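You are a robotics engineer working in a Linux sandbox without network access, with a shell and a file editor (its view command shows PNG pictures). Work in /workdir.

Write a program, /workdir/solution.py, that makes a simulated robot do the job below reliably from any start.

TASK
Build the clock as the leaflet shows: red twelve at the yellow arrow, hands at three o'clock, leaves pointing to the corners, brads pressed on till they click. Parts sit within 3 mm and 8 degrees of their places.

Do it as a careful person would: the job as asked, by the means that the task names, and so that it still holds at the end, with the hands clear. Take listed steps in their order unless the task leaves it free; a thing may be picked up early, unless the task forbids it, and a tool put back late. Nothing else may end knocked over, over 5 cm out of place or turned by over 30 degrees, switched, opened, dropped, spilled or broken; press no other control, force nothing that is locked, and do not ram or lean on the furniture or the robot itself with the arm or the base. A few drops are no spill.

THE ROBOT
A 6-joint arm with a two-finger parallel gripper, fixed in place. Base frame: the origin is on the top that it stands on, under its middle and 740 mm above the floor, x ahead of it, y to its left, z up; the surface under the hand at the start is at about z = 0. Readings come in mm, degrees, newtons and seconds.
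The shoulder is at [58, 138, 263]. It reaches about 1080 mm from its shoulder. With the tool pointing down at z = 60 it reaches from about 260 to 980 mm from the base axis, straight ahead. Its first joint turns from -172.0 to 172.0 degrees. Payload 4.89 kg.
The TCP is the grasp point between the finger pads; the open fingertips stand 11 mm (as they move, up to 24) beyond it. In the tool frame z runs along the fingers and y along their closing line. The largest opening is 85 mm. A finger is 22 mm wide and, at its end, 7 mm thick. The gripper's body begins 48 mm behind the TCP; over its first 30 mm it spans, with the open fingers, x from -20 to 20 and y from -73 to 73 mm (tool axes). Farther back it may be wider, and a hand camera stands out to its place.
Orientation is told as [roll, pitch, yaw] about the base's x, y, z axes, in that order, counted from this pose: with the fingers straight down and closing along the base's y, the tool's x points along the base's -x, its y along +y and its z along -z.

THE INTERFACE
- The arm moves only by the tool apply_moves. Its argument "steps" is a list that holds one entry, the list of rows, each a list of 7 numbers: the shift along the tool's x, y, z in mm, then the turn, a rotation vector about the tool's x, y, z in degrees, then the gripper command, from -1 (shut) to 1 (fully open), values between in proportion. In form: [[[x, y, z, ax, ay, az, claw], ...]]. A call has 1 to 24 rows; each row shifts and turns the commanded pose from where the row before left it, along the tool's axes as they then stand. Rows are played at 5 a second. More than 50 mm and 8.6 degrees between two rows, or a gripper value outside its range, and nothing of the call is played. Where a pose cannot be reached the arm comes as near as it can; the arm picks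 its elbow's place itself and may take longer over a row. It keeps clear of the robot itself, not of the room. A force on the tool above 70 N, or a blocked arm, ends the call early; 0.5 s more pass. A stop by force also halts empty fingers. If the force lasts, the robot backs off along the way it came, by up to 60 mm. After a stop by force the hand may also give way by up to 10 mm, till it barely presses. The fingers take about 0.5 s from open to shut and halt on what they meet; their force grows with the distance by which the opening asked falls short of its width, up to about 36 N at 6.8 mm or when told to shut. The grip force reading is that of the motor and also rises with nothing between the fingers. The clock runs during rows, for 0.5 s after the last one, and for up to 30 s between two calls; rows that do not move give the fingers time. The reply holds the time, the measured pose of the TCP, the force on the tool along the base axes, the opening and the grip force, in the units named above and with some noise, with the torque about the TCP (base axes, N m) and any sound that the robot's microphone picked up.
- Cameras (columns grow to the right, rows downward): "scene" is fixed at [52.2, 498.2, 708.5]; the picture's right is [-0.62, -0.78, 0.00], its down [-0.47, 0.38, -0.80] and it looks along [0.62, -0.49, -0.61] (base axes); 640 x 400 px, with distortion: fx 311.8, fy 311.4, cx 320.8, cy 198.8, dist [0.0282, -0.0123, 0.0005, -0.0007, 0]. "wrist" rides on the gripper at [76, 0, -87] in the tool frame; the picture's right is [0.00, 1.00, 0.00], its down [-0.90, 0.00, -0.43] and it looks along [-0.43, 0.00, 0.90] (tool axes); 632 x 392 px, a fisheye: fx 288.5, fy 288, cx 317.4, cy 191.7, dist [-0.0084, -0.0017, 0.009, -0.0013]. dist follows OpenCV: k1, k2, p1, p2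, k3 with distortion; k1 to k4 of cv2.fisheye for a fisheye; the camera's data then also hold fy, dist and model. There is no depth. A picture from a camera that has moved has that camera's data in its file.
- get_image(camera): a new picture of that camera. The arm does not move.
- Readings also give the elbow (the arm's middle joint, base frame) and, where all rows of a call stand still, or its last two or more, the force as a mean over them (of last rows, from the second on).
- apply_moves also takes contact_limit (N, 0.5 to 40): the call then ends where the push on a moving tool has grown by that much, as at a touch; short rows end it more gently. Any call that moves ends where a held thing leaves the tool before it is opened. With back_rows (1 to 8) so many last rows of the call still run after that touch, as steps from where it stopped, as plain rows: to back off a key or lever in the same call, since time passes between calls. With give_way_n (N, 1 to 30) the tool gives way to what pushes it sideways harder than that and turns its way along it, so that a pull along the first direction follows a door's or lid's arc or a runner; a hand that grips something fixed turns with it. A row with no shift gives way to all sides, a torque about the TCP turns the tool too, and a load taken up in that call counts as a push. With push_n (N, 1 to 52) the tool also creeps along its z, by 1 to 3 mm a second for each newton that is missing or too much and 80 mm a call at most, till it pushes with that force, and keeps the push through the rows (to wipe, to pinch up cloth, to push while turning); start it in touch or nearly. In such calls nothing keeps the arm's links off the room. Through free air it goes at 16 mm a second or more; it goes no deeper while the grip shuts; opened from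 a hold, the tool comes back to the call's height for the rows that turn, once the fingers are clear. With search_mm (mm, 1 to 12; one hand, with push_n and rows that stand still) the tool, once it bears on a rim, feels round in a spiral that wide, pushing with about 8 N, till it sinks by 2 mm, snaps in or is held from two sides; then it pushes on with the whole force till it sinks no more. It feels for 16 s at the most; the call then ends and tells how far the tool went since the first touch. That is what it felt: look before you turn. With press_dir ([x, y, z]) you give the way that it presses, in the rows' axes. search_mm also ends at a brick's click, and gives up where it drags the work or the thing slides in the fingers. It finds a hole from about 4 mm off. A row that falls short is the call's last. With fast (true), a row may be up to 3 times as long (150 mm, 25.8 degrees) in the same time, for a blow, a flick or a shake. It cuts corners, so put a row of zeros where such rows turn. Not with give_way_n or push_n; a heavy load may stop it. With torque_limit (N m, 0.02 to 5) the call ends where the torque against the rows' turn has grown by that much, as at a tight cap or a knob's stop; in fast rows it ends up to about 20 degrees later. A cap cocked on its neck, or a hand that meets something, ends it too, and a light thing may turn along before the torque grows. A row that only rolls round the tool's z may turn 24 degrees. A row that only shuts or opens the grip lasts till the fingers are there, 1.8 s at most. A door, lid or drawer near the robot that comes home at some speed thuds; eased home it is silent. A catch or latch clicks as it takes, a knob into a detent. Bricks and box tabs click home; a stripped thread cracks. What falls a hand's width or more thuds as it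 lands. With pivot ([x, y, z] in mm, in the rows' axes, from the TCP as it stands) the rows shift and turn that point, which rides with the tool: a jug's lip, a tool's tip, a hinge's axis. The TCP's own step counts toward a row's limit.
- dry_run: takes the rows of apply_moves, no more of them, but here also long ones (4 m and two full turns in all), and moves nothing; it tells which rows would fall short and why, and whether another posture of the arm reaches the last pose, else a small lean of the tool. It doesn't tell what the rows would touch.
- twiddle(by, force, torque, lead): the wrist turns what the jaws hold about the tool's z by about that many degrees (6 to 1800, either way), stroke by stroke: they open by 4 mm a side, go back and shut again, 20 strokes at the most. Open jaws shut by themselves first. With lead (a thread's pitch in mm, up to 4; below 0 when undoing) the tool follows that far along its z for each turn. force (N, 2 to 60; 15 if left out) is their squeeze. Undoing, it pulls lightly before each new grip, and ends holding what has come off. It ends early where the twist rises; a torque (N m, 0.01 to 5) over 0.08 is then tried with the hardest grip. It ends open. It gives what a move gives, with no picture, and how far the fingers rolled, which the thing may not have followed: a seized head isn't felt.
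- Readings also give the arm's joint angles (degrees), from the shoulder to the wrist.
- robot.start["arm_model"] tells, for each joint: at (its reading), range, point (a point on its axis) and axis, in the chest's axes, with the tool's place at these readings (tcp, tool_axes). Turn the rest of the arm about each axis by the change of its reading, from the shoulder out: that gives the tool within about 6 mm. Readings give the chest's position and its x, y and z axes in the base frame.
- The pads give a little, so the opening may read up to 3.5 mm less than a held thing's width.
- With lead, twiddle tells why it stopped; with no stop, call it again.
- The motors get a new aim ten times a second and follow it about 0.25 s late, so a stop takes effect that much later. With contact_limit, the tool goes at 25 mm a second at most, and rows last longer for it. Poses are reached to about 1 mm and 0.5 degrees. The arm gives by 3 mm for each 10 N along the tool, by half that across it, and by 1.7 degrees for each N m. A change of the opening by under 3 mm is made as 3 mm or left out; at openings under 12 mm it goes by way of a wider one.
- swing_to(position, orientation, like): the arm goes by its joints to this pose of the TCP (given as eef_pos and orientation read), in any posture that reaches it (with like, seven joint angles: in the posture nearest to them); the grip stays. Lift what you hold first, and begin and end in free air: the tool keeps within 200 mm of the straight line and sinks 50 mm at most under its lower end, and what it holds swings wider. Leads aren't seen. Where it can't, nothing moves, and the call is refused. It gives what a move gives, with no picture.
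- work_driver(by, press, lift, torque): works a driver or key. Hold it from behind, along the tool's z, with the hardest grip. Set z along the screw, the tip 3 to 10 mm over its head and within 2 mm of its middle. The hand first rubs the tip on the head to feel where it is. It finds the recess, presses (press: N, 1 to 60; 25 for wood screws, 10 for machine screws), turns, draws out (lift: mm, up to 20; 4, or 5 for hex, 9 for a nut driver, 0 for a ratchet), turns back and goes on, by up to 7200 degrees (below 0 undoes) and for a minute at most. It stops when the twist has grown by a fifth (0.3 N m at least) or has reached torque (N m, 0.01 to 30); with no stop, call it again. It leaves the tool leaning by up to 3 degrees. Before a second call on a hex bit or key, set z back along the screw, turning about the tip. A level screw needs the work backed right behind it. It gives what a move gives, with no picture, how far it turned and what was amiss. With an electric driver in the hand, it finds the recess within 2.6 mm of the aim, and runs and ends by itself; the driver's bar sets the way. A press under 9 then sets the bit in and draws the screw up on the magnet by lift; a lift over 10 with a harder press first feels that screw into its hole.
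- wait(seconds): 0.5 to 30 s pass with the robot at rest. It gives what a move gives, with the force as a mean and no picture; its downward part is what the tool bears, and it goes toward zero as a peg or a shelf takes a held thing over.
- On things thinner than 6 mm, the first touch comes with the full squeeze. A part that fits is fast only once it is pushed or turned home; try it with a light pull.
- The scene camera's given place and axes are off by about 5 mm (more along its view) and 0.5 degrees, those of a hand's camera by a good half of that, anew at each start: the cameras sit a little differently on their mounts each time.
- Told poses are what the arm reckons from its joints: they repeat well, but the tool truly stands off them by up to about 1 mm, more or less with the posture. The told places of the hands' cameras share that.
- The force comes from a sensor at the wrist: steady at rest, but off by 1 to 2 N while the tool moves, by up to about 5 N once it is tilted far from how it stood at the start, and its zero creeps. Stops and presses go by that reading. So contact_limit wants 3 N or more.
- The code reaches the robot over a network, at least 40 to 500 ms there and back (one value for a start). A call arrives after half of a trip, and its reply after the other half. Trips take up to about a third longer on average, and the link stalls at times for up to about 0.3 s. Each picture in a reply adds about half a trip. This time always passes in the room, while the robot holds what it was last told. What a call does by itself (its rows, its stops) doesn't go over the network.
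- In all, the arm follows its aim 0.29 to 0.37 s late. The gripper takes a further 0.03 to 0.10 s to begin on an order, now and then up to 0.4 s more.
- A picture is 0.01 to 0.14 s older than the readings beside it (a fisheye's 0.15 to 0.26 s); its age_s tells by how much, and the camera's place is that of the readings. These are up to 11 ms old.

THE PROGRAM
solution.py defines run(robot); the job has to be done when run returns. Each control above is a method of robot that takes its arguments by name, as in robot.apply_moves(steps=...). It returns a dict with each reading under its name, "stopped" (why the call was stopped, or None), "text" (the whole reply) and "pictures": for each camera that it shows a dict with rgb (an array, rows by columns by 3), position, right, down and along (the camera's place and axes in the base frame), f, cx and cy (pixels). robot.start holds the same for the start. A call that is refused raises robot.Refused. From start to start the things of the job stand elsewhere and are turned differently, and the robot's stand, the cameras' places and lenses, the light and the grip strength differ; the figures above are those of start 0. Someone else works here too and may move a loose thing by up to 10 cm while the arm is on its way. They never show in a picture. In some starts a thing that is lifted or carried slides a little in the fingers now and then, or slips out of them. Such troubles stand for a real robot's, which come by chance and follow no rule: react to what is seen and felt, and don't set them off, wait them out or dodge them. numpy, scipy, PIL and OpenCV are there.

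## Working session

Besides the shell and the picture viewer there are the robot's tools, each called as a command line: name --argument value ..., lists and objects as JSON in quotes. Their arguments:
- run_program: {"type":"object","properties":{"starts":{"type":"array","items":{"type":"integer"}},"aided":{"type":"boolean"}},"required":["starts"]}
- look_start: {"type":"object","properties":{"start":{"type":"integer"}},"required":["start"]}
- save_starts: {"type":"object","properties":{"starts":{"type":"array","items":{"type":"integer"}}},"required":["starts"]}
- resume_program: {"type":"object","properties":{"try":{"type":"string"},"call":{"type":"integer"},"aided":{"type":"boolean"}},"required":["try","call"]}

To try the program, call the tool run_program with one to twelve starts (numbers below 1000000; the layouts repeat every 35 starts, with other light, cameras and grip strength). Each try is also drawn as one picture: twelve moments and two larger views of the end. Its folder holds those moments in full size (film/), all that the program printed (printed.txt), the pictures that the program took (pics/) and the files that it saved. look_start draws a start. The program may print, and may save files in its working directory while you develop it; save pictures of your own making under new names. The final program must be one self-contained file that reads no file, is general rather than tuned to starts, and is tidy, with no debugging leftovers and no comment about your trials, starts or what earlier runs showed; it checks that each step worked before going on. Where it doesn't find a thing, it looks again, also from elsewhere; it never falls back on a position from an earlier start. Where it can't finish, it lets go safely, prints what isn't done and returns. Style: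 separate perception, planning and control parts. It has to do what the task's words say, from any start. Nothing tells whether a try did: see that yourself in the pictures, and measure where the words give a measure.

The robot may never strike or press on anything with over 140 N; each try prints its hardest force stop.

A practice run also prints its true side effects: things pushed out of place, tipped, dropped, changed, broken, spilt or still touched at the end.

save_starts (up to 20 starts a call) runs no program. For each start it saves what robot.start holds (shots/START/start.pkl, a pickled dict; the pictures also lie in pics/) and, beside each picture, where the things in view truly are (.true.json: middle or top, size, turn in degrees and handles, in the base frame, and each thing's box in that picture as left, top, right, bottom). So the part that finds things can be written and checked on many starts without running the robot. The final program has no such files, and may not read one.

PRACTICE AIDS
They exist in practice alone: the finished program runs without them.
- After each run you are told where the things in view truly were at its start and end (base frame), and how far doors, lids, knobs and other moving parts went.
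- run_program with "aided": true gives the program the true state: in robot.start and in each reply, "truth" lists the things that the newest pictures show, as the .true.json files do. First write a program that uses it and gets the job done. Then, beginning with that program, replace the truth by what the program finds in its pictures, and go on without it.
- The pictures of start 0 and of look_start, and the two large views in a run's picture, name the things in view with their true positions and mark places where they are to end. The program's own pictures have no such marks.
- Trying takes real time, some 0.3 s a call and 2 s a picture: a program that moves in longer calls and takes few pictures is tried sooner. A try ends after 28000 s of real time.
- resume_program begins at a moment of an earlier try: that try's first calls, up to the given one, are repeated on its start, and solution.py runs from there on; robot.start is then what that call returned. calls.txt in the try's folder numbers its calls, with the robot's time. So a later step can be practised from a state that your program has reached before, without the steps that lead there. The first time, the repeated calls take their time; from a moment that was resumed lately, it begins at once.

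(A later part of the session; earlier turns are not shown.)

```bash
cd /workdir && cat src/m_scout.py dev_hooks.py dev_run.py mk.py data.py lg.py
```

```text
# ======================================================================================
# Looking about: taking the hand camera where the scene needs it.
# ======================================================================================

class Trouble(Exception):
    """A step has not worked."""


class Scout:
    """Moves the hand about and keeps the scene up to date."""

    # Spots on and round the mat that are looked at, in a first and in a second round.
    SURVEYS = ([(x, -100) for x in (300, 120, -120, -330)]
               + [(x, 40) for x in (-420, -270, -120, 120, 270, 420)]
               + [(x, 185) for x in (420, 290, 150, 0, -150, -290, -420)],
               [(x, -200) for x in (-480, -320, -160, 0, 160, 320, 480)]
               + [(x, -30) for x in (490, 350, 200, 0, -200, -350, -490)]
               + [(x, 120) for x in (-490, -350, -210, -70, 70, 210, 350, 490)]
               + [(x, 260) for x in (430, 280, -280, -430)])

    def __init__(self, arm, planner, scene):
        self.arm, self.planner, self.scene = arm, planner, scene

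    def picture(self):
        return self.arm.picture(self.scene.camera)

    def travel(self, goal, space, gap=12, load=np.zeros((0, 3))):
        """Takes the tool to the goal by a free way; False if there is none or it is cut short."""
        way = self.planner.route(self.arm.tool, goal, space, self.arm.opening, gap, load)
        return way is not None and self.arm.move(way)

    def set_opening(self, opening, space):
        """Opens or shuts the empty jaws, first rising clear of what they would sweep over."""
        low, high = sorted([opening, self.arm.opening])
        if high - low > 2:
            swept = np.vstack([pad_points(low, (high - low) / 2), hand_points(high)])
            lack = 6 - space.clearance(self.arm.tool[None], swept, 3)[0]
            if 0 < lack < 100:
                self.arm.lift(lack + 1)
            self.arm.set_opening(opening)

    def look_at(self, target, reach, space, gap=14, wish=None, unlike=()):
        """A list with a picture of the target from about that far, or an empty one."""
        self.set_opening(WIDEST, space)
        places = self.planner.viewpoint(target, reach, space, self.arm.opening, gap, self.arm.tool,
                                        wish, unlike)
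        for place in itertools.islice(places, 6):
            if self.travel(place, space, gap):
                return [self.picture()]
        return []

    def look_round(self, target, reach, gap=14):
        """Pictures of the target from two sides."""
        space = map_of(self.scene)
        views = self.look_at(target, reach, space, gap)
        return views + self.look_at(target, reach, space, gap, None, [target - v.eye for v in views])

    def overview(self):
        """Pictures of the whole table from high up."""
        self.arm.move([shifted(self.arm.tool, (335 - self.arm.tool[2, 3]) * Z)])
        base, space, views = self.planner.kinematics.points[0] * (1, 1, 0), map_of(self.scene), []
        for bearing in (30, -10, -50):
            if self.travel(tool_pose(base + turn(Z, bearing) @ X * 420 + 335 * Z, bearing), space):
                views.append(self.picture())
        return views

    def find_workplace(self):
        """Finds the plaque and the mat, calibrates the camera on the plaque, and finds the parts."""
        scene, views = self.scene, self.overview()
        if not (scene.find_plaque(views) and scene.find_mat(views)):
            raise Trouble("the plaque and the mat are not to be seen")
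        space, middle, close = map_of(scene), scene.plaque[:3, 3], []
        for yaw, back, tilt in ((-120, 87, 0), (-90, 122, 25), (-40, 122, 0), (0, 122, 30),
                                (40, 87, 0), (90, 122, 25), (120, 87, 0)):
            yaw += heading(middle)
            direction = turn(Z, yaw) @ turn(Y, -tilt) @ -Z
            if self.travel(tool_pose(middle - back * direction, yaw, direction), space, 25):
                close.append(self.picture())
        if not scene.calibrate(close):
            raise Trouble("the camera could not be calibrated on the plaque")
        views = self.survey(self.SURVEYS[0])
        scene.find_racks(views + close)
        self.gather(views)

    def survey(self, spots):
        space, mat = map_of(self.scene), self.scene.mat
        return [view for spot in spots for view in self.look_at(
            apply(mat, (*spot, 2)), 235, space, 30, -Z + 0.15 * mat[:3, 1])]

    def gather(self, views):
        """Finds the missing parts in the pictures, and takes a closer look at doubtful ones."""
        scene = self.scene
        for part in scene.find_parts(scene.missing(), views):
            if part.kind in scene.missing() and not claimed(part.middle, scene.parts):
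                scene.parts.append(part)
                self.inspect(part)

    def inspect(self, part, reach=8):
        """Measures a part afresh from two sides; if it isn't there, it is struck off the scene."""
        views = self.look_round(part.middle, 135 + part.kind.radius / 2)
        seen = self.scene.fit(part.kind, views, part.middle, reach, part)
        found = seen is not None and seen.quality > LIKELY
        if found:
            part.pose, part.quality, part.close_views = seen.pose, seen.quality, views
        else:
            self.scene.parts.remove(part)
        return found

    def review(self, part):
        """Finds a part again that may have rolled or been pushed a little way."""
        if not self.inspect(part, 18):
            self.search_near(part.middle)

    def find_plaque_again(self):
        self.scene.find_plaque(self.overview())

    def search_near(self, point):
        """Looks for missing parts round a point."""
        self.gather(self.look_round(np.array([*point[:2], MAT_TOP]), 230, 35))

    def find(self, seat):
        """A loose part for the seat, measured well enough to plan a grasp, or None.

        One that is in the seat's way comes first, and one that has given trouble last."""
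        scene, kind, surveys = self.scene, seat.kind, list(self.SURVEYS)
        place = (scene.plaque @ seat.pose)[:3, 3]
        while True:
            loose = [part for part in scene.parts if part.kind is kind and part.seat is None]
            if loose:
                part = min(loose, key=lambda part: (
                    not part.covers(place, 20), part.troubles // 2,
                    -scene.floor_at(part.middle)[0], part.tilt))
                if part.close_views or (part.tilt < 0.1 and kind is not SPRIG) or self.inspect(part):
                    return part
                self.search_near(part.middle)
            elif surveys:
                self.gather(self.survey(surveys.pop(0)))
            else:
                return None
import pickle, base64, time
np.set_printoptions(suppress=True, linewidth=170, precision=2)
class Dev:
    calls=0; views=[]; start=None; verbose=False; truth=None
LOG=open('log.txt','w',buffering=1)
_print=print
def print(*a): _print(*a); _print(*a,file=LOG)
def log(*a): _print(*a,file=LOG)
def note(*a): log('   ',Dev.calls,*[round(float(x),2) if isinstance(x,(float,np.floating)) else tuple(round(float(y),2) if isinstance(y,(float,np.floating)) else y for y in x) if isinstance(x,tuple) else {k:v for k,v in x.items() if k not in BORING} if isinstance(x,dict) else x for x in a])
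BORING=('stopped','text','time_s','eef_pos','orientation','force','ft_torque','opening','finger_force','joint angles','elbow','chest position','chest axes','pictures','truth','mean force','stops so far',"joints allow a turn about the tool's z of")
class Counted:
    def __init__(self, robot):
        self._r=robot; self.start=robot.start; self.Refused=robot.Refused
    def __getattr__(self, name):
        f=getattr(self._r,name)
        def call(**k):
            Dev.calls+=1; r=f(**k)
            if r.get('truth'): Dev.truth=r['truth']['things'] if isinstance(r['truth'],dict) else r['truth']
            if name!='get_image':
                extra={a:str(b)[:150] for a,b in r.items() if a not in BORING and 'as much as was asked' not in str(b)}
                if Dev.verbose or extra:
                    log('   #%d'%Dev.calls,{a:b for a,b in k.items() if a not in('steps','press_dir')} or '',r['eef_pos'],'F',r['force'],'op',r['opening'],r['finger_force'],extra or r['stopped'] or '')
            return r
        return call
_picture=Arm.picture
def picture(self,camera):
    v=_picture(self,camera); Dev.views.append((Dev.calls,v.tool,v.opening)); v.number=Dev.calls; return v
Arm.picture=picture
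def dump_scene(S):
    return dict(plaque=S.plaque,mat=S.mat,leaflet=S.leaflet,racks=S.racks,seat=S.camera.seat,chroma=S.camera.mat_chroma,
        parts=[(p.kind.name,p.pose,p.quality,p.seat and p.seat.name) for p in S.parts])
def load_scene(d,S):
    S.plaque,S.mat,S.leaflet,S.racks,S.camera.seat,S.camera.mat_chroma=(d[k] for k in ('plaque','mat','leaflet','racks','seat','chroma'))
    KK={k.name:k for k in KINDS}; SS={s.name:s for s in SEATS}; S.parts=[]
    for n,p,q,s in d['parts']:
        S.parts.append(Part(KK[n],p,q)); S.parts[-1].seat=SS.get(s)
    return S
CKS={}
def checkpoint(name,S,arm):
    CKS[Dev.calls]=dict(dump_scene(S),name=name,claw=arm.claw,start={k:Dev.start[k] for k in ('arm_model','chest position','chest axes')})
    pickle.dump((CKS,Dev.views),open('ck.pkl','wb')); log('== #%d %s t=%.0f cpu=%.0f'%(Dev.calls,name,arm.reply['time_s'],time.process_time()))
def setup(robot):
    robot=Counted(robot); arm=Arm(robot); S=Scene(); Dev.start=robot.start
    if 'STATE' in globals():
        Dev.calls,d=pickle.loads(base64.b64decode(STATE)); load_scene(d,S); Dev.start=d['start']; arm.claw=d['claw']
    return robot,arm,Planner(Kinematics(Dev.start)),S
TN={'dial ring':'cream','hour hand':'short','minute hand':'long','bobbin':'wooden','brad':'silver','leaf sprig':'green'}
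def truth(kind,placed,tool=None):
    if not Dev.truth: return ''
    w=kind.name.split(); c=apply(placed,(kind.corners.min(0)+kind.corners.max(0))/2)
    T=[t for t in Dev.truth if t['name'].split()[0]==TN.get(kind.name,w[0])]
    if not T: return 'T:none'
    t=min(T,key=lambda t:np.linalg.norm(t['centre']-c)); d=t['centre']-c
    if tool is not None: d=d@tool[:3,:3]
    return 'T:%s yaw%+.1f tilt %d/%.0f'%(d.round(1),0 if kind.is_round and kind is not RING else wrap(t['yaw']-heading(placed[:3,0])),t['tilt'],angle(placed[:3,2],Z))
_fill,_audit=Builder.fill,Builder.audit
def fill(self,seat):
    self.arm.play(self.arm.still(1)); checkpoint(seat.name,self.scene,self.arm); return _fill(self,seat)
def audit(self):
    self.arm.play(self.arm.still(1)); checkpoint('audit',self.scene,self.arm); r=_audit(self)
    if r: print('audit',[p.seat.name for p in r])
    return r
Builder.fill,Builder.audit=fill,audit
def run(robot):
    robot,arm,P,S=setup(robot); scout=Scout(arm,P,S); B=Builder(scout)
    try:
        if S.plaque is None: scout.find_workplace()
        B.build(); print('BUILT')
    except Trouble as t: print('FAILED',t)
    finally:
        arm.play(arm.still(1)); checkpoint('end',S,arm)
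    B.withdraw()
# mk.py dev_file [run checkpoint [call]]
import sys,subprocess,pickle,base64
files=['dev_hooks.py']
if len(sys.argv)>2:
    C,_=pickle.load(open(f'runs/{sys.argv[2]}/ck.pkl','rb')); n=int(sys.argv[3])
    open('dev_state.py','w').write('STATE=%r\n'%base64.b64encode(pickle.dumps((int(sys.argv[-1]),C[n]))).decode()); files.append('dev_state.py')
subprocess.run(['./build.sh',*files,sys.argv[1]])
from lib import *
from crop import save,bright,grid,lab
import pickle,os,time
np.set_printoptions(suppress=True,linewidth=170,precision=2)
RUNS=['007_start5','007_start10','008_start0','008_start28','009_start56','009_start69','009_start46','009_start41','009_start50','009_start64']
def load(r):
    o,M,T,st=pickle.load(open(f'runs/{r}/shots.pkl','rb')); cam=Camera()
    V={}
    for x in o: V.setdefault(x[0],[]).append(View(cam,*x[1:]))
    f=f'runs/{r}/cal.pkl'
    if not os.path.exists(f):
        plq=[t for t in T if t['name'].startswith('clock')][0]
        P0=pose([*plq['centre'][:2],28],turn(Z,plq['yaw']))
        def place(x,v): return invert(v.told@nudged(np.eye(4),x[6:12]))@nudged(P0,x[:6])
        x,sc=align(PLAQUE,V['cal'],place,[5,5,5,.2,.2,2,4,4,4,.5,.5,.5],(5,4,2.5,1.5,1,.5,.3,.3))
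        print(r,x.round(2),round(sc,2)); cam.seat=nudged(np.eye(4),x[6:12]); P=nudged(P0,x[:6])
        pts=apply(P,np.array([(a,b,-20) for a in np.linspace(-150,150,20) for b in (-115,115)]))
        ch=np.median(np.concatenate([sampled(v.layer('chroma'),v.project(pts[v.shows(pts)])[None])[0] for v in V['cal']]),0)[:2]
        pickle.dump((cam.seat,ch,P),open(f,'wb'))
    cam.seat,cam.mat_chroma,P=pickle.load(open(f,'rb'))
    return V,M,T,P
def crop(v,P,w,n=300,draw=(),layer=None):
    P=np.array(P,float); e=v.eye; d=unit(P-e); ex=np.cross(d,Z); ex=unit(ex if np.linalg.norm(ex)>.05 else -v.pose[:3,0]); ey=np.cross(ex,d)
    a=(np.arange(n)+.5)/n*w-w/2; G=P+a[None,:,None]*ex-a[:,None,None]*ey
    src=v.rgb if layer is None else np.dstack([(255*v.layer(l)).astype(np.uint8) for l in (layer*3)[:3]])
    im=bright(cv2.remap(src,v.project(G).astype(np.float32),None,cv2.INTER_CUBIC)).copy()
    for sh,T in draw:
        sh=getattr(sh,'shape',sh) if not isinstance(sh,np.ndarray) else sh
        Q=apply(T,sh.points[sh.visible_edges(apply(invert(T),e))[0]]) if hasattr(sh,'points') else apply(T,sh)
        Q=e+(Q-e)*(((P-e)@d)/((Q-e)@d))[:,None]-P
        for q in Q: cv2.circle(im,(int((q@ex/w+.5)*n*8-4),int((-q@ey/w+.5)*n*8-4)),7,(255,0,255),-1,cv2.LINE_AA,3)
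    return im
def kind_of(name):
    return {'cream':RING,'short':HOUR_HAND,'long':MINUTE_HAND,'gold':GOLD_GEAR,'teal':TEAL_GEAR,'orange':ORANGE_GEAR,'white':WHITE_GEAR,'wooden':BOBBIN,'red':RED_FLOWER,'yellow':YELLOW_FLOWER,'blue':BLUE_FLOWER,'green':SPRIG}.get(name.split()[0])
def scene(r):
    V,M,T,P=load(r); S=Scene(); S.camera=V['cal'][0].camera
    S.plaque,S.mat,S.leaflet,S.racks,pp=pickle.load(open(f'runs/{r}/scene.pkl','rb'))
    KK={k.name:k for k in globals().values() if isinstance(k,Kind)}
    S.parts=[Part(KK[n],p,q) for n,p,q in pp]; return V,M,T,S
def nearest(vs,h,n=3): return sorted([v for v in vs if v.shows(h)[0]],key=lambda v:np.linalg.norm(v.eye-h))[:n]
import json,glob
from dev_state_io import load_scene
def run_data(r,ck=None):
    """scene at checkpoint ck (default last) and views by call number"""
    C,L=pickle.load(open(f'runs/{r}/ck.pkl','rb')); S=load_scene(C[ck or max(C)],Scene()); V={}
    files=sorted(f for f in glob.glob(f'runs/{r}/pics/*_wrist.png') if not f.endswith('/000_wrist.png'))
    files.sort(key=lambda f:int(os.path.basename(f).split('_')[0]))
    class Lazy(dict):
        def __missing__(self,n):
            k=[x[0] for x in L].index(n); f=files[k]; p=json.load(open(f[:-3]+'json')); p['rgb']=cv2.imread(f)[...,::-1].copy()
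            self[n]=View(S.camera,p,L[k][1],L[k][2]); return self[n]
    V=Lazy(); V.numbers=[x[0] for x in L]; V.C=C; return S,V
import sys,re
for r in sys.argv[1:]:
    print('==',r); name=''; b=None; seen=set()
    for l in open(f'runs/{r}/log.txt'):
        if ' take ' in l: name=l.split(' take ')[1].split('[')[0][:9]; tip=l.split('tip')[1].split('short')[0]; n=0
        if ' before ' in l: b=l.split('T:')[-1].strip()
        if ' in hand ' in l: sc=l.split()[3:5]
        if ' after ' in l:
            n+=1
            if n==1: print(l.split()[0],name,*sc,re.sub(r'\s+',' ',b),'->',re.sub(r'\s+',' ',l.split('T:')[-1].strip()))
```

```bash
cd /workdir && cat src/d_sight.py
```

```text
# ======================================================================================
# Perception: pictures of the hand camera, and fitting shapes to them.
# ======================================================================================

class Camera:
    """What has been learnt about the hand camera: its true seat and how it renders the mat."""

    def __init__(self):
        self.seat = np.eye(4)
        self.mat_chroma = np.zeros(2, np.float32)


class View:
    """One picture, with the tool's pose and opening when it was taken."""

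    def __init__(self, camera, picture, tool, opening):
        axes = np.array([picture["right"], picture["down"], picture["along"]], float).T
        self.told = pose(picture["position"], Rotation.from_matrix(axes).as_matrix())
        self.camera, self.tool, self.opening, self.rgb = camera, tool, opening, picture["rgb"]
        self.focal = np.array([picture["f"], picture["fy"]])
        self.centre = np.array([picture["cx"], picture["cy"]])
        self.distortion = np.array(picture["dist"])
        self.fingers = apply(tool, hand_triangles(opening))
        self.forget()

    def forget(self):
        """Drops what was worked out from the picture."""
        self._layers = {}

    @property
    def pose(self):
        return self.told @ self.camera.seat

    @property
    def eye(self):
        return self.pose[:3, 3]

    def lens(self, points):
        """The pixels of points that are given in the camera's axes."""
        radius = np.hypot(points[..., 0], points[..., 1]) + 1e-9
        off_axis = np.arctan2(radius, points[..., 2])
        bent = off_axis * np.polyval([*self.distortion[::-1], 1], off_axis ** 2)
        return points[..., :2] * (bent / radius)[..., None] * self.focal + self.centre

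    def project(self, points):
        return self.lens(apply(invert(self.pose), points))

    def in_frame(self, pixels):
        size = np.array(self.rgb.shape[1::-1])
        return (((pixels > 3) & (pixels < size - 4)).all(axis=-1)
                & (np.linalg.norm(pixels - self.centre, axis=-1) < 0.485 * size[0]))

    def shows(self, points):
        points = np.atleast_2d(points)
        return self.in_frame(self.project(points)) & ~hidden_behind(self.fingers, self.eye, points)

    def layer(self, name):
        """The picture as "contrast", "chroma", "open" (not covered by the hand) or a colour."""
        if name not in self._layers:
            make = {"contrast": self._contrast, "chroma": self._chroma, "open": self._open}
            self._layers[name] = make[name]() if name in make else self._likeness(*COLOURS[name])
        return self._layers[name]

    def _contrast(self):
        red, green, blue = np.moveaxis(self.rgb.astype(np.float32), 2, 0)
        return np.dstack([blurred((red + green + blue) / 3, 0.5), blurred(red - green, 0.8),
                          blurred((red + green) / 2 - blue, 0.8)])

    def _chroma(self):
        red, green, blue = np.moveaxis(np.log(blurred(self.rgb.astype(np.float32), 0.8) + 6), 2, 0)
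        lightness = (red + green + blue) / 3
        usual = np.percentile(lightness[:len(lightness) * 2 // 3:4, ::4], 60)
        return np.dstack([red - green, green - blue, lightness - usual])

    def _open(self):
        rows, columns = np.indices(self.rgb.shape[:2])
        mask = self.in_frame(np.dstack([columns, rows])).astype(np.float32)
        for part in hand_boxes(self.opening):
            outline = self.project(apply(self.tool, box_points(*part, 8)))
            cv2.fillConvexPoly(mask, cv2.convexHull(outline.round().astype(np.int32)), 0)
        return mask

    def _likeness(self, chroma, along, across, lightness):
        layer, hue = self.layer("chroma"), unit(chroma).astype(np.float32)
        off = layer[..., :2] - self.camera.mat_chroma - np.float32(chroma)
        spread = (off @ hue / along) ** 2 + (off @ (hue[::-1] * np.float32((1, -1))) / across) ** 2
        inside = np.minimum(layer[..., 2] - lightness[0], lightness[1] - layer[..., 2])
        return np.clip(0.5 + inside / 0.4, 0, 1) / (1 + spread ** 3)


def blurred(image, sigma):
    return cv2.GaussianBlur(image, (0, 0), sigma)


def sampled(image, pixels, smooth=cv2.INTER_LINEAR):
    """The image at a 2-d array of pixels."""
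    return cv2.remap(image, pixels.astype(np.float32), None, smooth,
                     borderMode=cv2.BORDER_REPLICATE)


def edge_profiles(shape, colours, view, placed, screens, reach):
    """Looks across each visible edge of a shape, placed in the camera's axes, for a contrast.

    Gives the edge points, their pixels, normals and weights, and for each of them the offsets
    and strengths of the contrasts found, or None if nothing of the shape shows."""
    index, contour = shape.visible_edges(invert(placed)[:3, 3])
    pixels = view.lens(apply(placed, shape.points[index]))
    seen = view.in_frame(pixels) & ~hidden_behind(
        np.concatenate([view.fingers, *screens]), view.eye,
        apply(view.pose @ placed, shape.points[index]))
    if not seen.any():
        return None
    index, contour, pixels = index[seen], contour[seen], pixels[seen]
    points = shape.points[index]
    along, inward = (10 * (view.lens(apply(placed, points + 0.1 * direction[index])) - pixels)
                     for direction in (shape.tangents, shape.inward))
    weights = np.minimum(np.linalg.norm(along, axis=1) * shape.lengths[index] / 3, 1)
    along = unit(along)
    normals = along[:, ::-1] * (1, -1)
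    normals *= np.where(np.sum(normals * inward, axis=1) > 0, -1, 1)[:, None]
    offsets = np.arange(-np.ceil(reach) - 2, np.ceil(reach) + 2.1, 0.5)
    lines = pixels[:, None] + offsets[:, None] * normals[:, None]
    profile = sum(sampled(view.layer("contrast"), lines + k * along[:, None], cv2.INTER_CUBIC)
                  for k in (-1, 0, 1)) / 3
    slope = np.linalg.norm(profile[:, 4:-2] - profile[:, 2:-4], axis=2)
    before, here, after = slope[:, :-2], slope[:, 1:-1], slope[:, 2:]
    peak = (here > before) & (here >= after)
    exact = offsets[4:-4] + 0.25 * peak * (before - after) / np.minimum(before - 2 * here + after, -1e-6)
    strength = peak * (here ** 2 / (here ** 2 + 3.0 ** 2)) ** 2
    for colour in set(colours):
        own = (np.array(colours) == colour)[shape.piece[index]]
        if own.any():
            likeness = sampled(view.layer(colour), lines[own])
            inside, outside = likeness[:, :-8], likeness[:, 8:] * (colour != "wood")
            strength[own] *= np.where(contour[own, None], (0.15 + 0.85 * inside) * (1 - 0.6 * outside),
                                      0.1 + 0.6 * np.maximum(inside, outside))
    return points, pixels, normals, weights, exact, strength


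def align(shape, views, place, freedom, widths, colours=(), screens=()):
    """Fits a shape's edges to the pictures; gives the best parameters and a score up to 1.

    place(parameters, view) is the shape's pose in the camera's axes, freedom tells how far
    each parameter may be from zero, and widths (mm) how far from each edge to look, by rounds."""
    freedom = np.asarray(freedom, float)
    free, values, score = np.flatnonzero(freedom), np.zeros(len(freedom)), 0.0
    for width in widths:
        found = []
        for view in views:
            placed = place(values, view)
            spread = np.hypot(0.7, width * view.focal[0] / np.linalg.norm(placed[:3, 3]))
            profiles = edge_profiles(shape, colours, view, placed, screens, 2.5 * spread)
            if profiles is not None:
                points, pixels, normals, weights, offsets, strength = profiles
                moved = [view.lens(apply(place(values + step, view), points)) - pixels
                         for step in 1e-3 * np.eye(len(values))[free]]
                slopes = 1e3 * np.sum(np.array(moved) * normals, axis=2).T
                found.append((slopes / spread, weights, offsets / spread, strength))
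        if not found:
            return values, 0.0
        change = np.zeros(len(free))
        for _ in range(5):
            normal = np.diag(freedom[free] ** -2)
            pull, support = -normal @ values[free], 0.0
            for slopes, weights, offsets, strength in found:
                votes = strength * np.exp(-0.5 * (offsets - (slopes @ change)[:, None]) ** 2)
                total = votes.sum(axis=1)
                trust = weights / (total + 0.2)
                normal = normal + slopes.T @ (slopes * (trust * total)[:, None])
                pull = pull + slopes.T @ (trust * np.sum(votes * offsets, axis=1))
                support += weights @ votes.max(axis=1)
            change = np.linalg.solve(normal, pull)
        values[free] += change
        score = support / (sum(entry[1].sum() for entry in found) + 2)
    return values, score


def refine(kind, views, guess, freedom, reach=2.5, screens=(), frame=None):
    """The pose of a part near the guess, and its score.

    freedom (mm and degrees) is along and about the axes of the frame, or else about the base's
    axes through the part's middle."""
    frame = pose(apply(guess, kind.middle)) if frame is None else frame
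    within = invert(frame) @ guess

    def moved(values):
        return frame @ nudged(np.eye(4), values) @ within

    widths = [w for w in (4, 2.5, 1.6, 1.0, 0.6) if kind.slack < w <= reach] + [kind.slack] * 2
    values, score = align(kind.shape, views, lambda values, view: invert(view.pose) @ moved(values),
                          freedom, widths, kind.colours, screens)
    return moved(values), score


def overlap(kind, views, placed):
    """How well the colours of a part in this pose cover those in the pictures, from 0 to 1."""
    colours = sorted(set(kind.colours) - {"mirror"})
    paint = np.array([1 + (colours + ["mirror"]).index(colour) for colour in kind.colours])[kind.shape.owner]
    triangles = apply(placed, kind.shape.triangles)
    common, either = np.zeros(len(colours)), np.full(len(colours), 30.0)
    for view in views:
        middle = apply(placed, kind.middle)
        half = int(1.35 * kind.radius * view.focal[0] / np.linalg.norm(middle - view.eye))
        corner = view.project(middle).round() - half
        corners = (16 * (view.project(triangles) - corner)).astype(np.int32)
        canvas = np.zeros((2 * half + 1,) * 2, np.uint8)
        for k in np.argsort(-np.linalg.norm(triangles.mean(axis=1) - view.eye, axis=1)):
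            cv2.fillConvexPoly(canvas, corners[k], int(paint[k]), shift=4)
        pixels = corner + np.dstack(np.indices(canvas.shape)[::-1])
        near = ndimage.distance_transform_edt(canvas == 0) < 8 * half / kind.radius
        counted = near * (canvas <= len(colours)) * sampled(view.layer("open"), pixels)
        for k, colour in enumerate(colours):
            drawn, seen = counted * (canvas == k + 1), counted * sampled(view.layer(colour), pixels)
            common[k] += np.minimum(drawn, seen).sum()
            either[k] += np.maximum(drawn, seen).sum()
    weights = np.sqrt(either)
    return weights @ (common / either) / weights.sum()


def edge_field(contrast, sigma):
    """Edge directions as doubled angles, so that the two ways across an edge count alike."""
    dy, dx = np.gradient(contrast, axis=(0, 1))
    xx, yy, xy = (np.sum(a * b, axis=2) for a, b in ((dx, dx), (dy, dy), (dx, dy)))
    field = np.dstack([xx - yy, 2 * xy]) / (xx + yy + 3.0 ** 2)[..., None]
    return blurred(field, sigma) * sigma * 1.2


def fields_at(view, pixels, colours, sigma):
    """Edge directions and the slopes of the colours, two channels each, on a grid of pixels."""
    fields = [edge_field(sampled(view.layer("contrast"), pixels), sigma)]
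    for colour in colours:
        dy, dx = np.gradient(blurred(sampled(view.layer(colour), pixels), 1.3 * sigma))
        fields.append(-3.2 * sigma * np.dstack([dx, dy]))
    return np.dstack(fields) * sampled(view.layer("open"), pixels)[..., None]


def edge_channels(along, inward, contour):
    """What edges that run in these directions give in the channels of fields_at."""
    normals = unit(along[:, 1::-1] * (1, -1))
    normals *= np.where(np.sum(normals * inward[:, :2], axis=1) > 0, -1, 1)[:, None]
    return np.stack([normals[:, 0] ** 2 - normals[:, 1] ** 2, 2 * normals.prod(axis=1),
                     normals[:, 0] * contour, normals[:, 1] * contour])


def match_table(kind, view, centre, rotations, reach):
    """How well the part, in each rotation, matches a picture when shifted across the sight.

    Gives the table (rotation, row, column) and the matrix that turns a shift into a cell."""
    cell, stride = 0.75 * max(1, kind.radius / 40), 2
    sight = centre - view.eye
    frame = turn_onto(Z, sight)
    shifts = int(reach / cell / stride) + 1
    inner = int(1.15 * kind.radius / cell) + 2
    ticks = np.arange(-inner - shifts * stride, inner + shifts * stride + 1) * cell
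    pixels = view.project(centre + np.dstack(np.meshgrid(ticks, ticks)) @ frame[:, :2].T)
    colours = sorted(set(kind.colours))
    fields = fields_at(view, pixels, colours, (1.0 + kind.slack) / 0.75)
    side = 2 * inner + 1
    windows = np.lib.stride_tricks.sliding_window_view(fields, (side, side), axis=(0, 1))
    windows = windows[::stride, ::stride]

    shape = kind.shape
    outlines = [shape.edges_from(-sight @ rotation) for rotation in rotations]
    owner = np.concatenate([np.full(len(index), k) for k, (index, _) in enumerate(outlines)])
    index, contour = (np.concatenate(column) for column in zip(*outlines))
    turned = (frame.T @ rotations)[owner]
    points, along, inward = (np.einsum("nij,nj->ni", turned, v[index]) for v in (
        shape.points - kind.middle, shape.tangents, shape.inward))
    depth = np.linalg.norm(sight)
    spots = np.clip((points[:, :2] * depth / (depth + points[:, 2:]) / cell).round() + inner,
                    0, side - 1).astype(int)
    weights = np.linalg.norm(along[:, :2], axis=1) * shape.lengths[index] * np.where(contour, 1, 0.5)
    weights /= np.bincount(owner, weights)[owner]
    first = 2 + 2 * np.array([colours.index(c) for c in kind.colours])[shape.piece[index]]
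    channels = np.stack([0 * first, 0 * first + 1, first, first + 1])
    values = weights * edge_channels(along, inward, contour)
    used, columns = np.unique((channels * side + spots[:, 1]) * side + spots[:, 0], return_inverse=True)
    templates = sparse.csr_matrix((values.ravel(), (np.tile(owner, 4), columns.ravel())),
                                  (len(rotations), len(used)), np.float32)
    seen = windows[(slice(None), slice(None), *np.unravel_index(used, windows.shape[2:]))]
    table = templates @ np.ascontiguousarray(seen.reshape(-1, len(used)).T)
    return table.reshape(-1, *windows.shape[:2]), frame[:, :2] / (cell * stride)


def search(kind, views, centre, reach, rotations, floors, count):
    """The likeliest poses of a part within reach of the centre, with its foot between the floors."""
    ticks = np.arange(-reach, reach + 0.1, 1.5)
    depths = -np.min((kind.corners - kind.middle) @ rotations[:, 2].T, axis=0)
    heights = np.arange(floors[0] + depths.min() - 1, floors[1] + depths.max() + 1.1, 2.0)
    centre = np.array([*centre[:2], heights.mean()])
    level = np.stack(np.meshgrid(ticks, ticks, [0]), axis=-1).reshape(-1, 3)
    offsets = level + (heights - centre[2])[:, None, None] * Z
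    lookups = []
    for view in views:
        sight = centre - view.eye
        flat = offsets / (1 + offsets @ sight / (sight @ sight))[..., None]
        widest = np.abs(flat @ turn_onto(Z, sight)[:, :2]).max()
        table, to_cell = match_table(kind, view, centre, rotations, widest)
        cells = (flat @ to_cell).round().astype(int) + table.shape[1] // 2
        lookups.append((table.reshape(len(table), -1), cells @ (1, table.shape[1])))
    scores, places = np.full(len(rotations), -9.0), np.zeros((len(rotations), 3))
    for k, height in enumerate(heights):
        total = sum(table[:, cells[k]] for table, cells in lookups)
        foot = height - depths
        better = (foot > floors[0] - 2) & (foot < floors[1] + 2) & (total.max(axis=1) > scores)
        scores[better] = total.max(axis=1)[better]
        places[better] = centre + offsets[k, total.argmax(axis=1)[better]]
    poses = []
    for k in np.argsort(-scores):
        T = pose(places[k], rotations[k]) @ pose(-kind.middle)
        if all(misturn(kind, T, other) > 28 for other in poses):
            poses.append(T)
            if len(poses) == count:
                break
    return poses


def misturn(kind, A, B):
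    """The angle between two poses of a part, as far as it can be seen on the part."""
    if kind.is_round:
        return angle(A[:3, 2], B[:3, 2])
    return np.linalg.norm(turn_between(A, B))


def all_rotations(kind):
    """Rotations that cover every way in which the part can lie, the upright ones first."""
    spins = [np.eye(3)] if kind.is_round else [turn(Z, a) for a in range(0, 360, 18)]
    axes = [Z, -Z, *sphere_directions(220 if kind.is_round else 110)]
    return np.array([turn_onto(Z, axis) @ spin for axis in axes for spin in spins])


class Plan:
    """A level grid on which pictures are laid out as seen from above."""

    def __init__(self, centre, reach, cell, height):
        ticks = np.arange(-reach, reach + cell / 2, cell)
        x, y = np.meshgrid(centre[0] + ticks, centre[1] + ticks)
        self.cell, self.points = cell, np.dstack([x, y, np.full_like(x, height)])

    def fields(self, view, colours, sigma):
        return fields_at(view, view.project(self.points), colours, sigma)

    def mosaic(self, views, colours, sigma):
        covers = sum(sampled(view.layer("open"), view.project(self.points)) for view in views)
        return sum(self.fields(view, colours, sigma) for view in views) / (covers[..., None] + 0.3)

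    def template(self, shape, yaws, middle=(0, 0, 0)):
        """A shape's edges from above, averaged over the yaws, in the channels of fields_at."""
        index, contour = shape.visible_edges(middle + 1e4 * Z)
        half = int(np.linalg.norm((shape.points - middle)[:, :2], axis=1).max() / self.cell) + 1
        template = np.zeros((2 * half + 1, 2 * half + 1, 4), np.float32)
        for yaw in yaws:
            points, along, inward = (v[index] @ turn(Z, yaw).T for v in (
                shape.points - middle, shape.tangents, shape.inward))
            weights = np.linalg.norm(along[:, :2], axis=1) * shape.lengths[index]
            column, row = (points[:, :2] / self.cell).round().astype(int).T + half
            np.add.at(template, (row, column),
                      (edge_channels(along, inward, contour) * weights / weights.sum()).T)
        return template / len(yaws)

    @staticmethod
    def match(fields, template):
        return sum(cv2.filter2D(fields[..., k], -1, template[..., k], borderType=cv2.BORDER_CONSTANT)
                   for k in range(fields.shape[2]))

    def best_places(self, fields, shape, yaws, count):
        """The level poses in which the shape matches the fields best."""
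        places = []
        for yaw in yaws:
            _, score, _, (column, row) = cv2.minMaxLoc(self.match(fields, self.template(shape, [yaw])))
            places.append((score, pose(self.points[row, column], turn(Z, yaw))))
        return [T for _, T in sorted(places, key=lambda place: -place[0])[:count]]

    def peaks(self, scores, spacing, least):
        size = int(spacing / self.cell) * 2 + 1
        top = (scores == cv2.dilate(scores, np.ones((size, size), np.uint8))) & (scores > least)
        return scores[top], self.points[top]


def settle(shape, views, guess, freedom, widths, colours=(), screens=()):
    """The pose of a piece of the workplace near the guess, and its score."""
    values, score = align(shape, views, lambda values, view: invert(view.pose) @ nudged(guess, values),
                          freedom, widths, colours, screens)
    return nudged(guess, values), score
```

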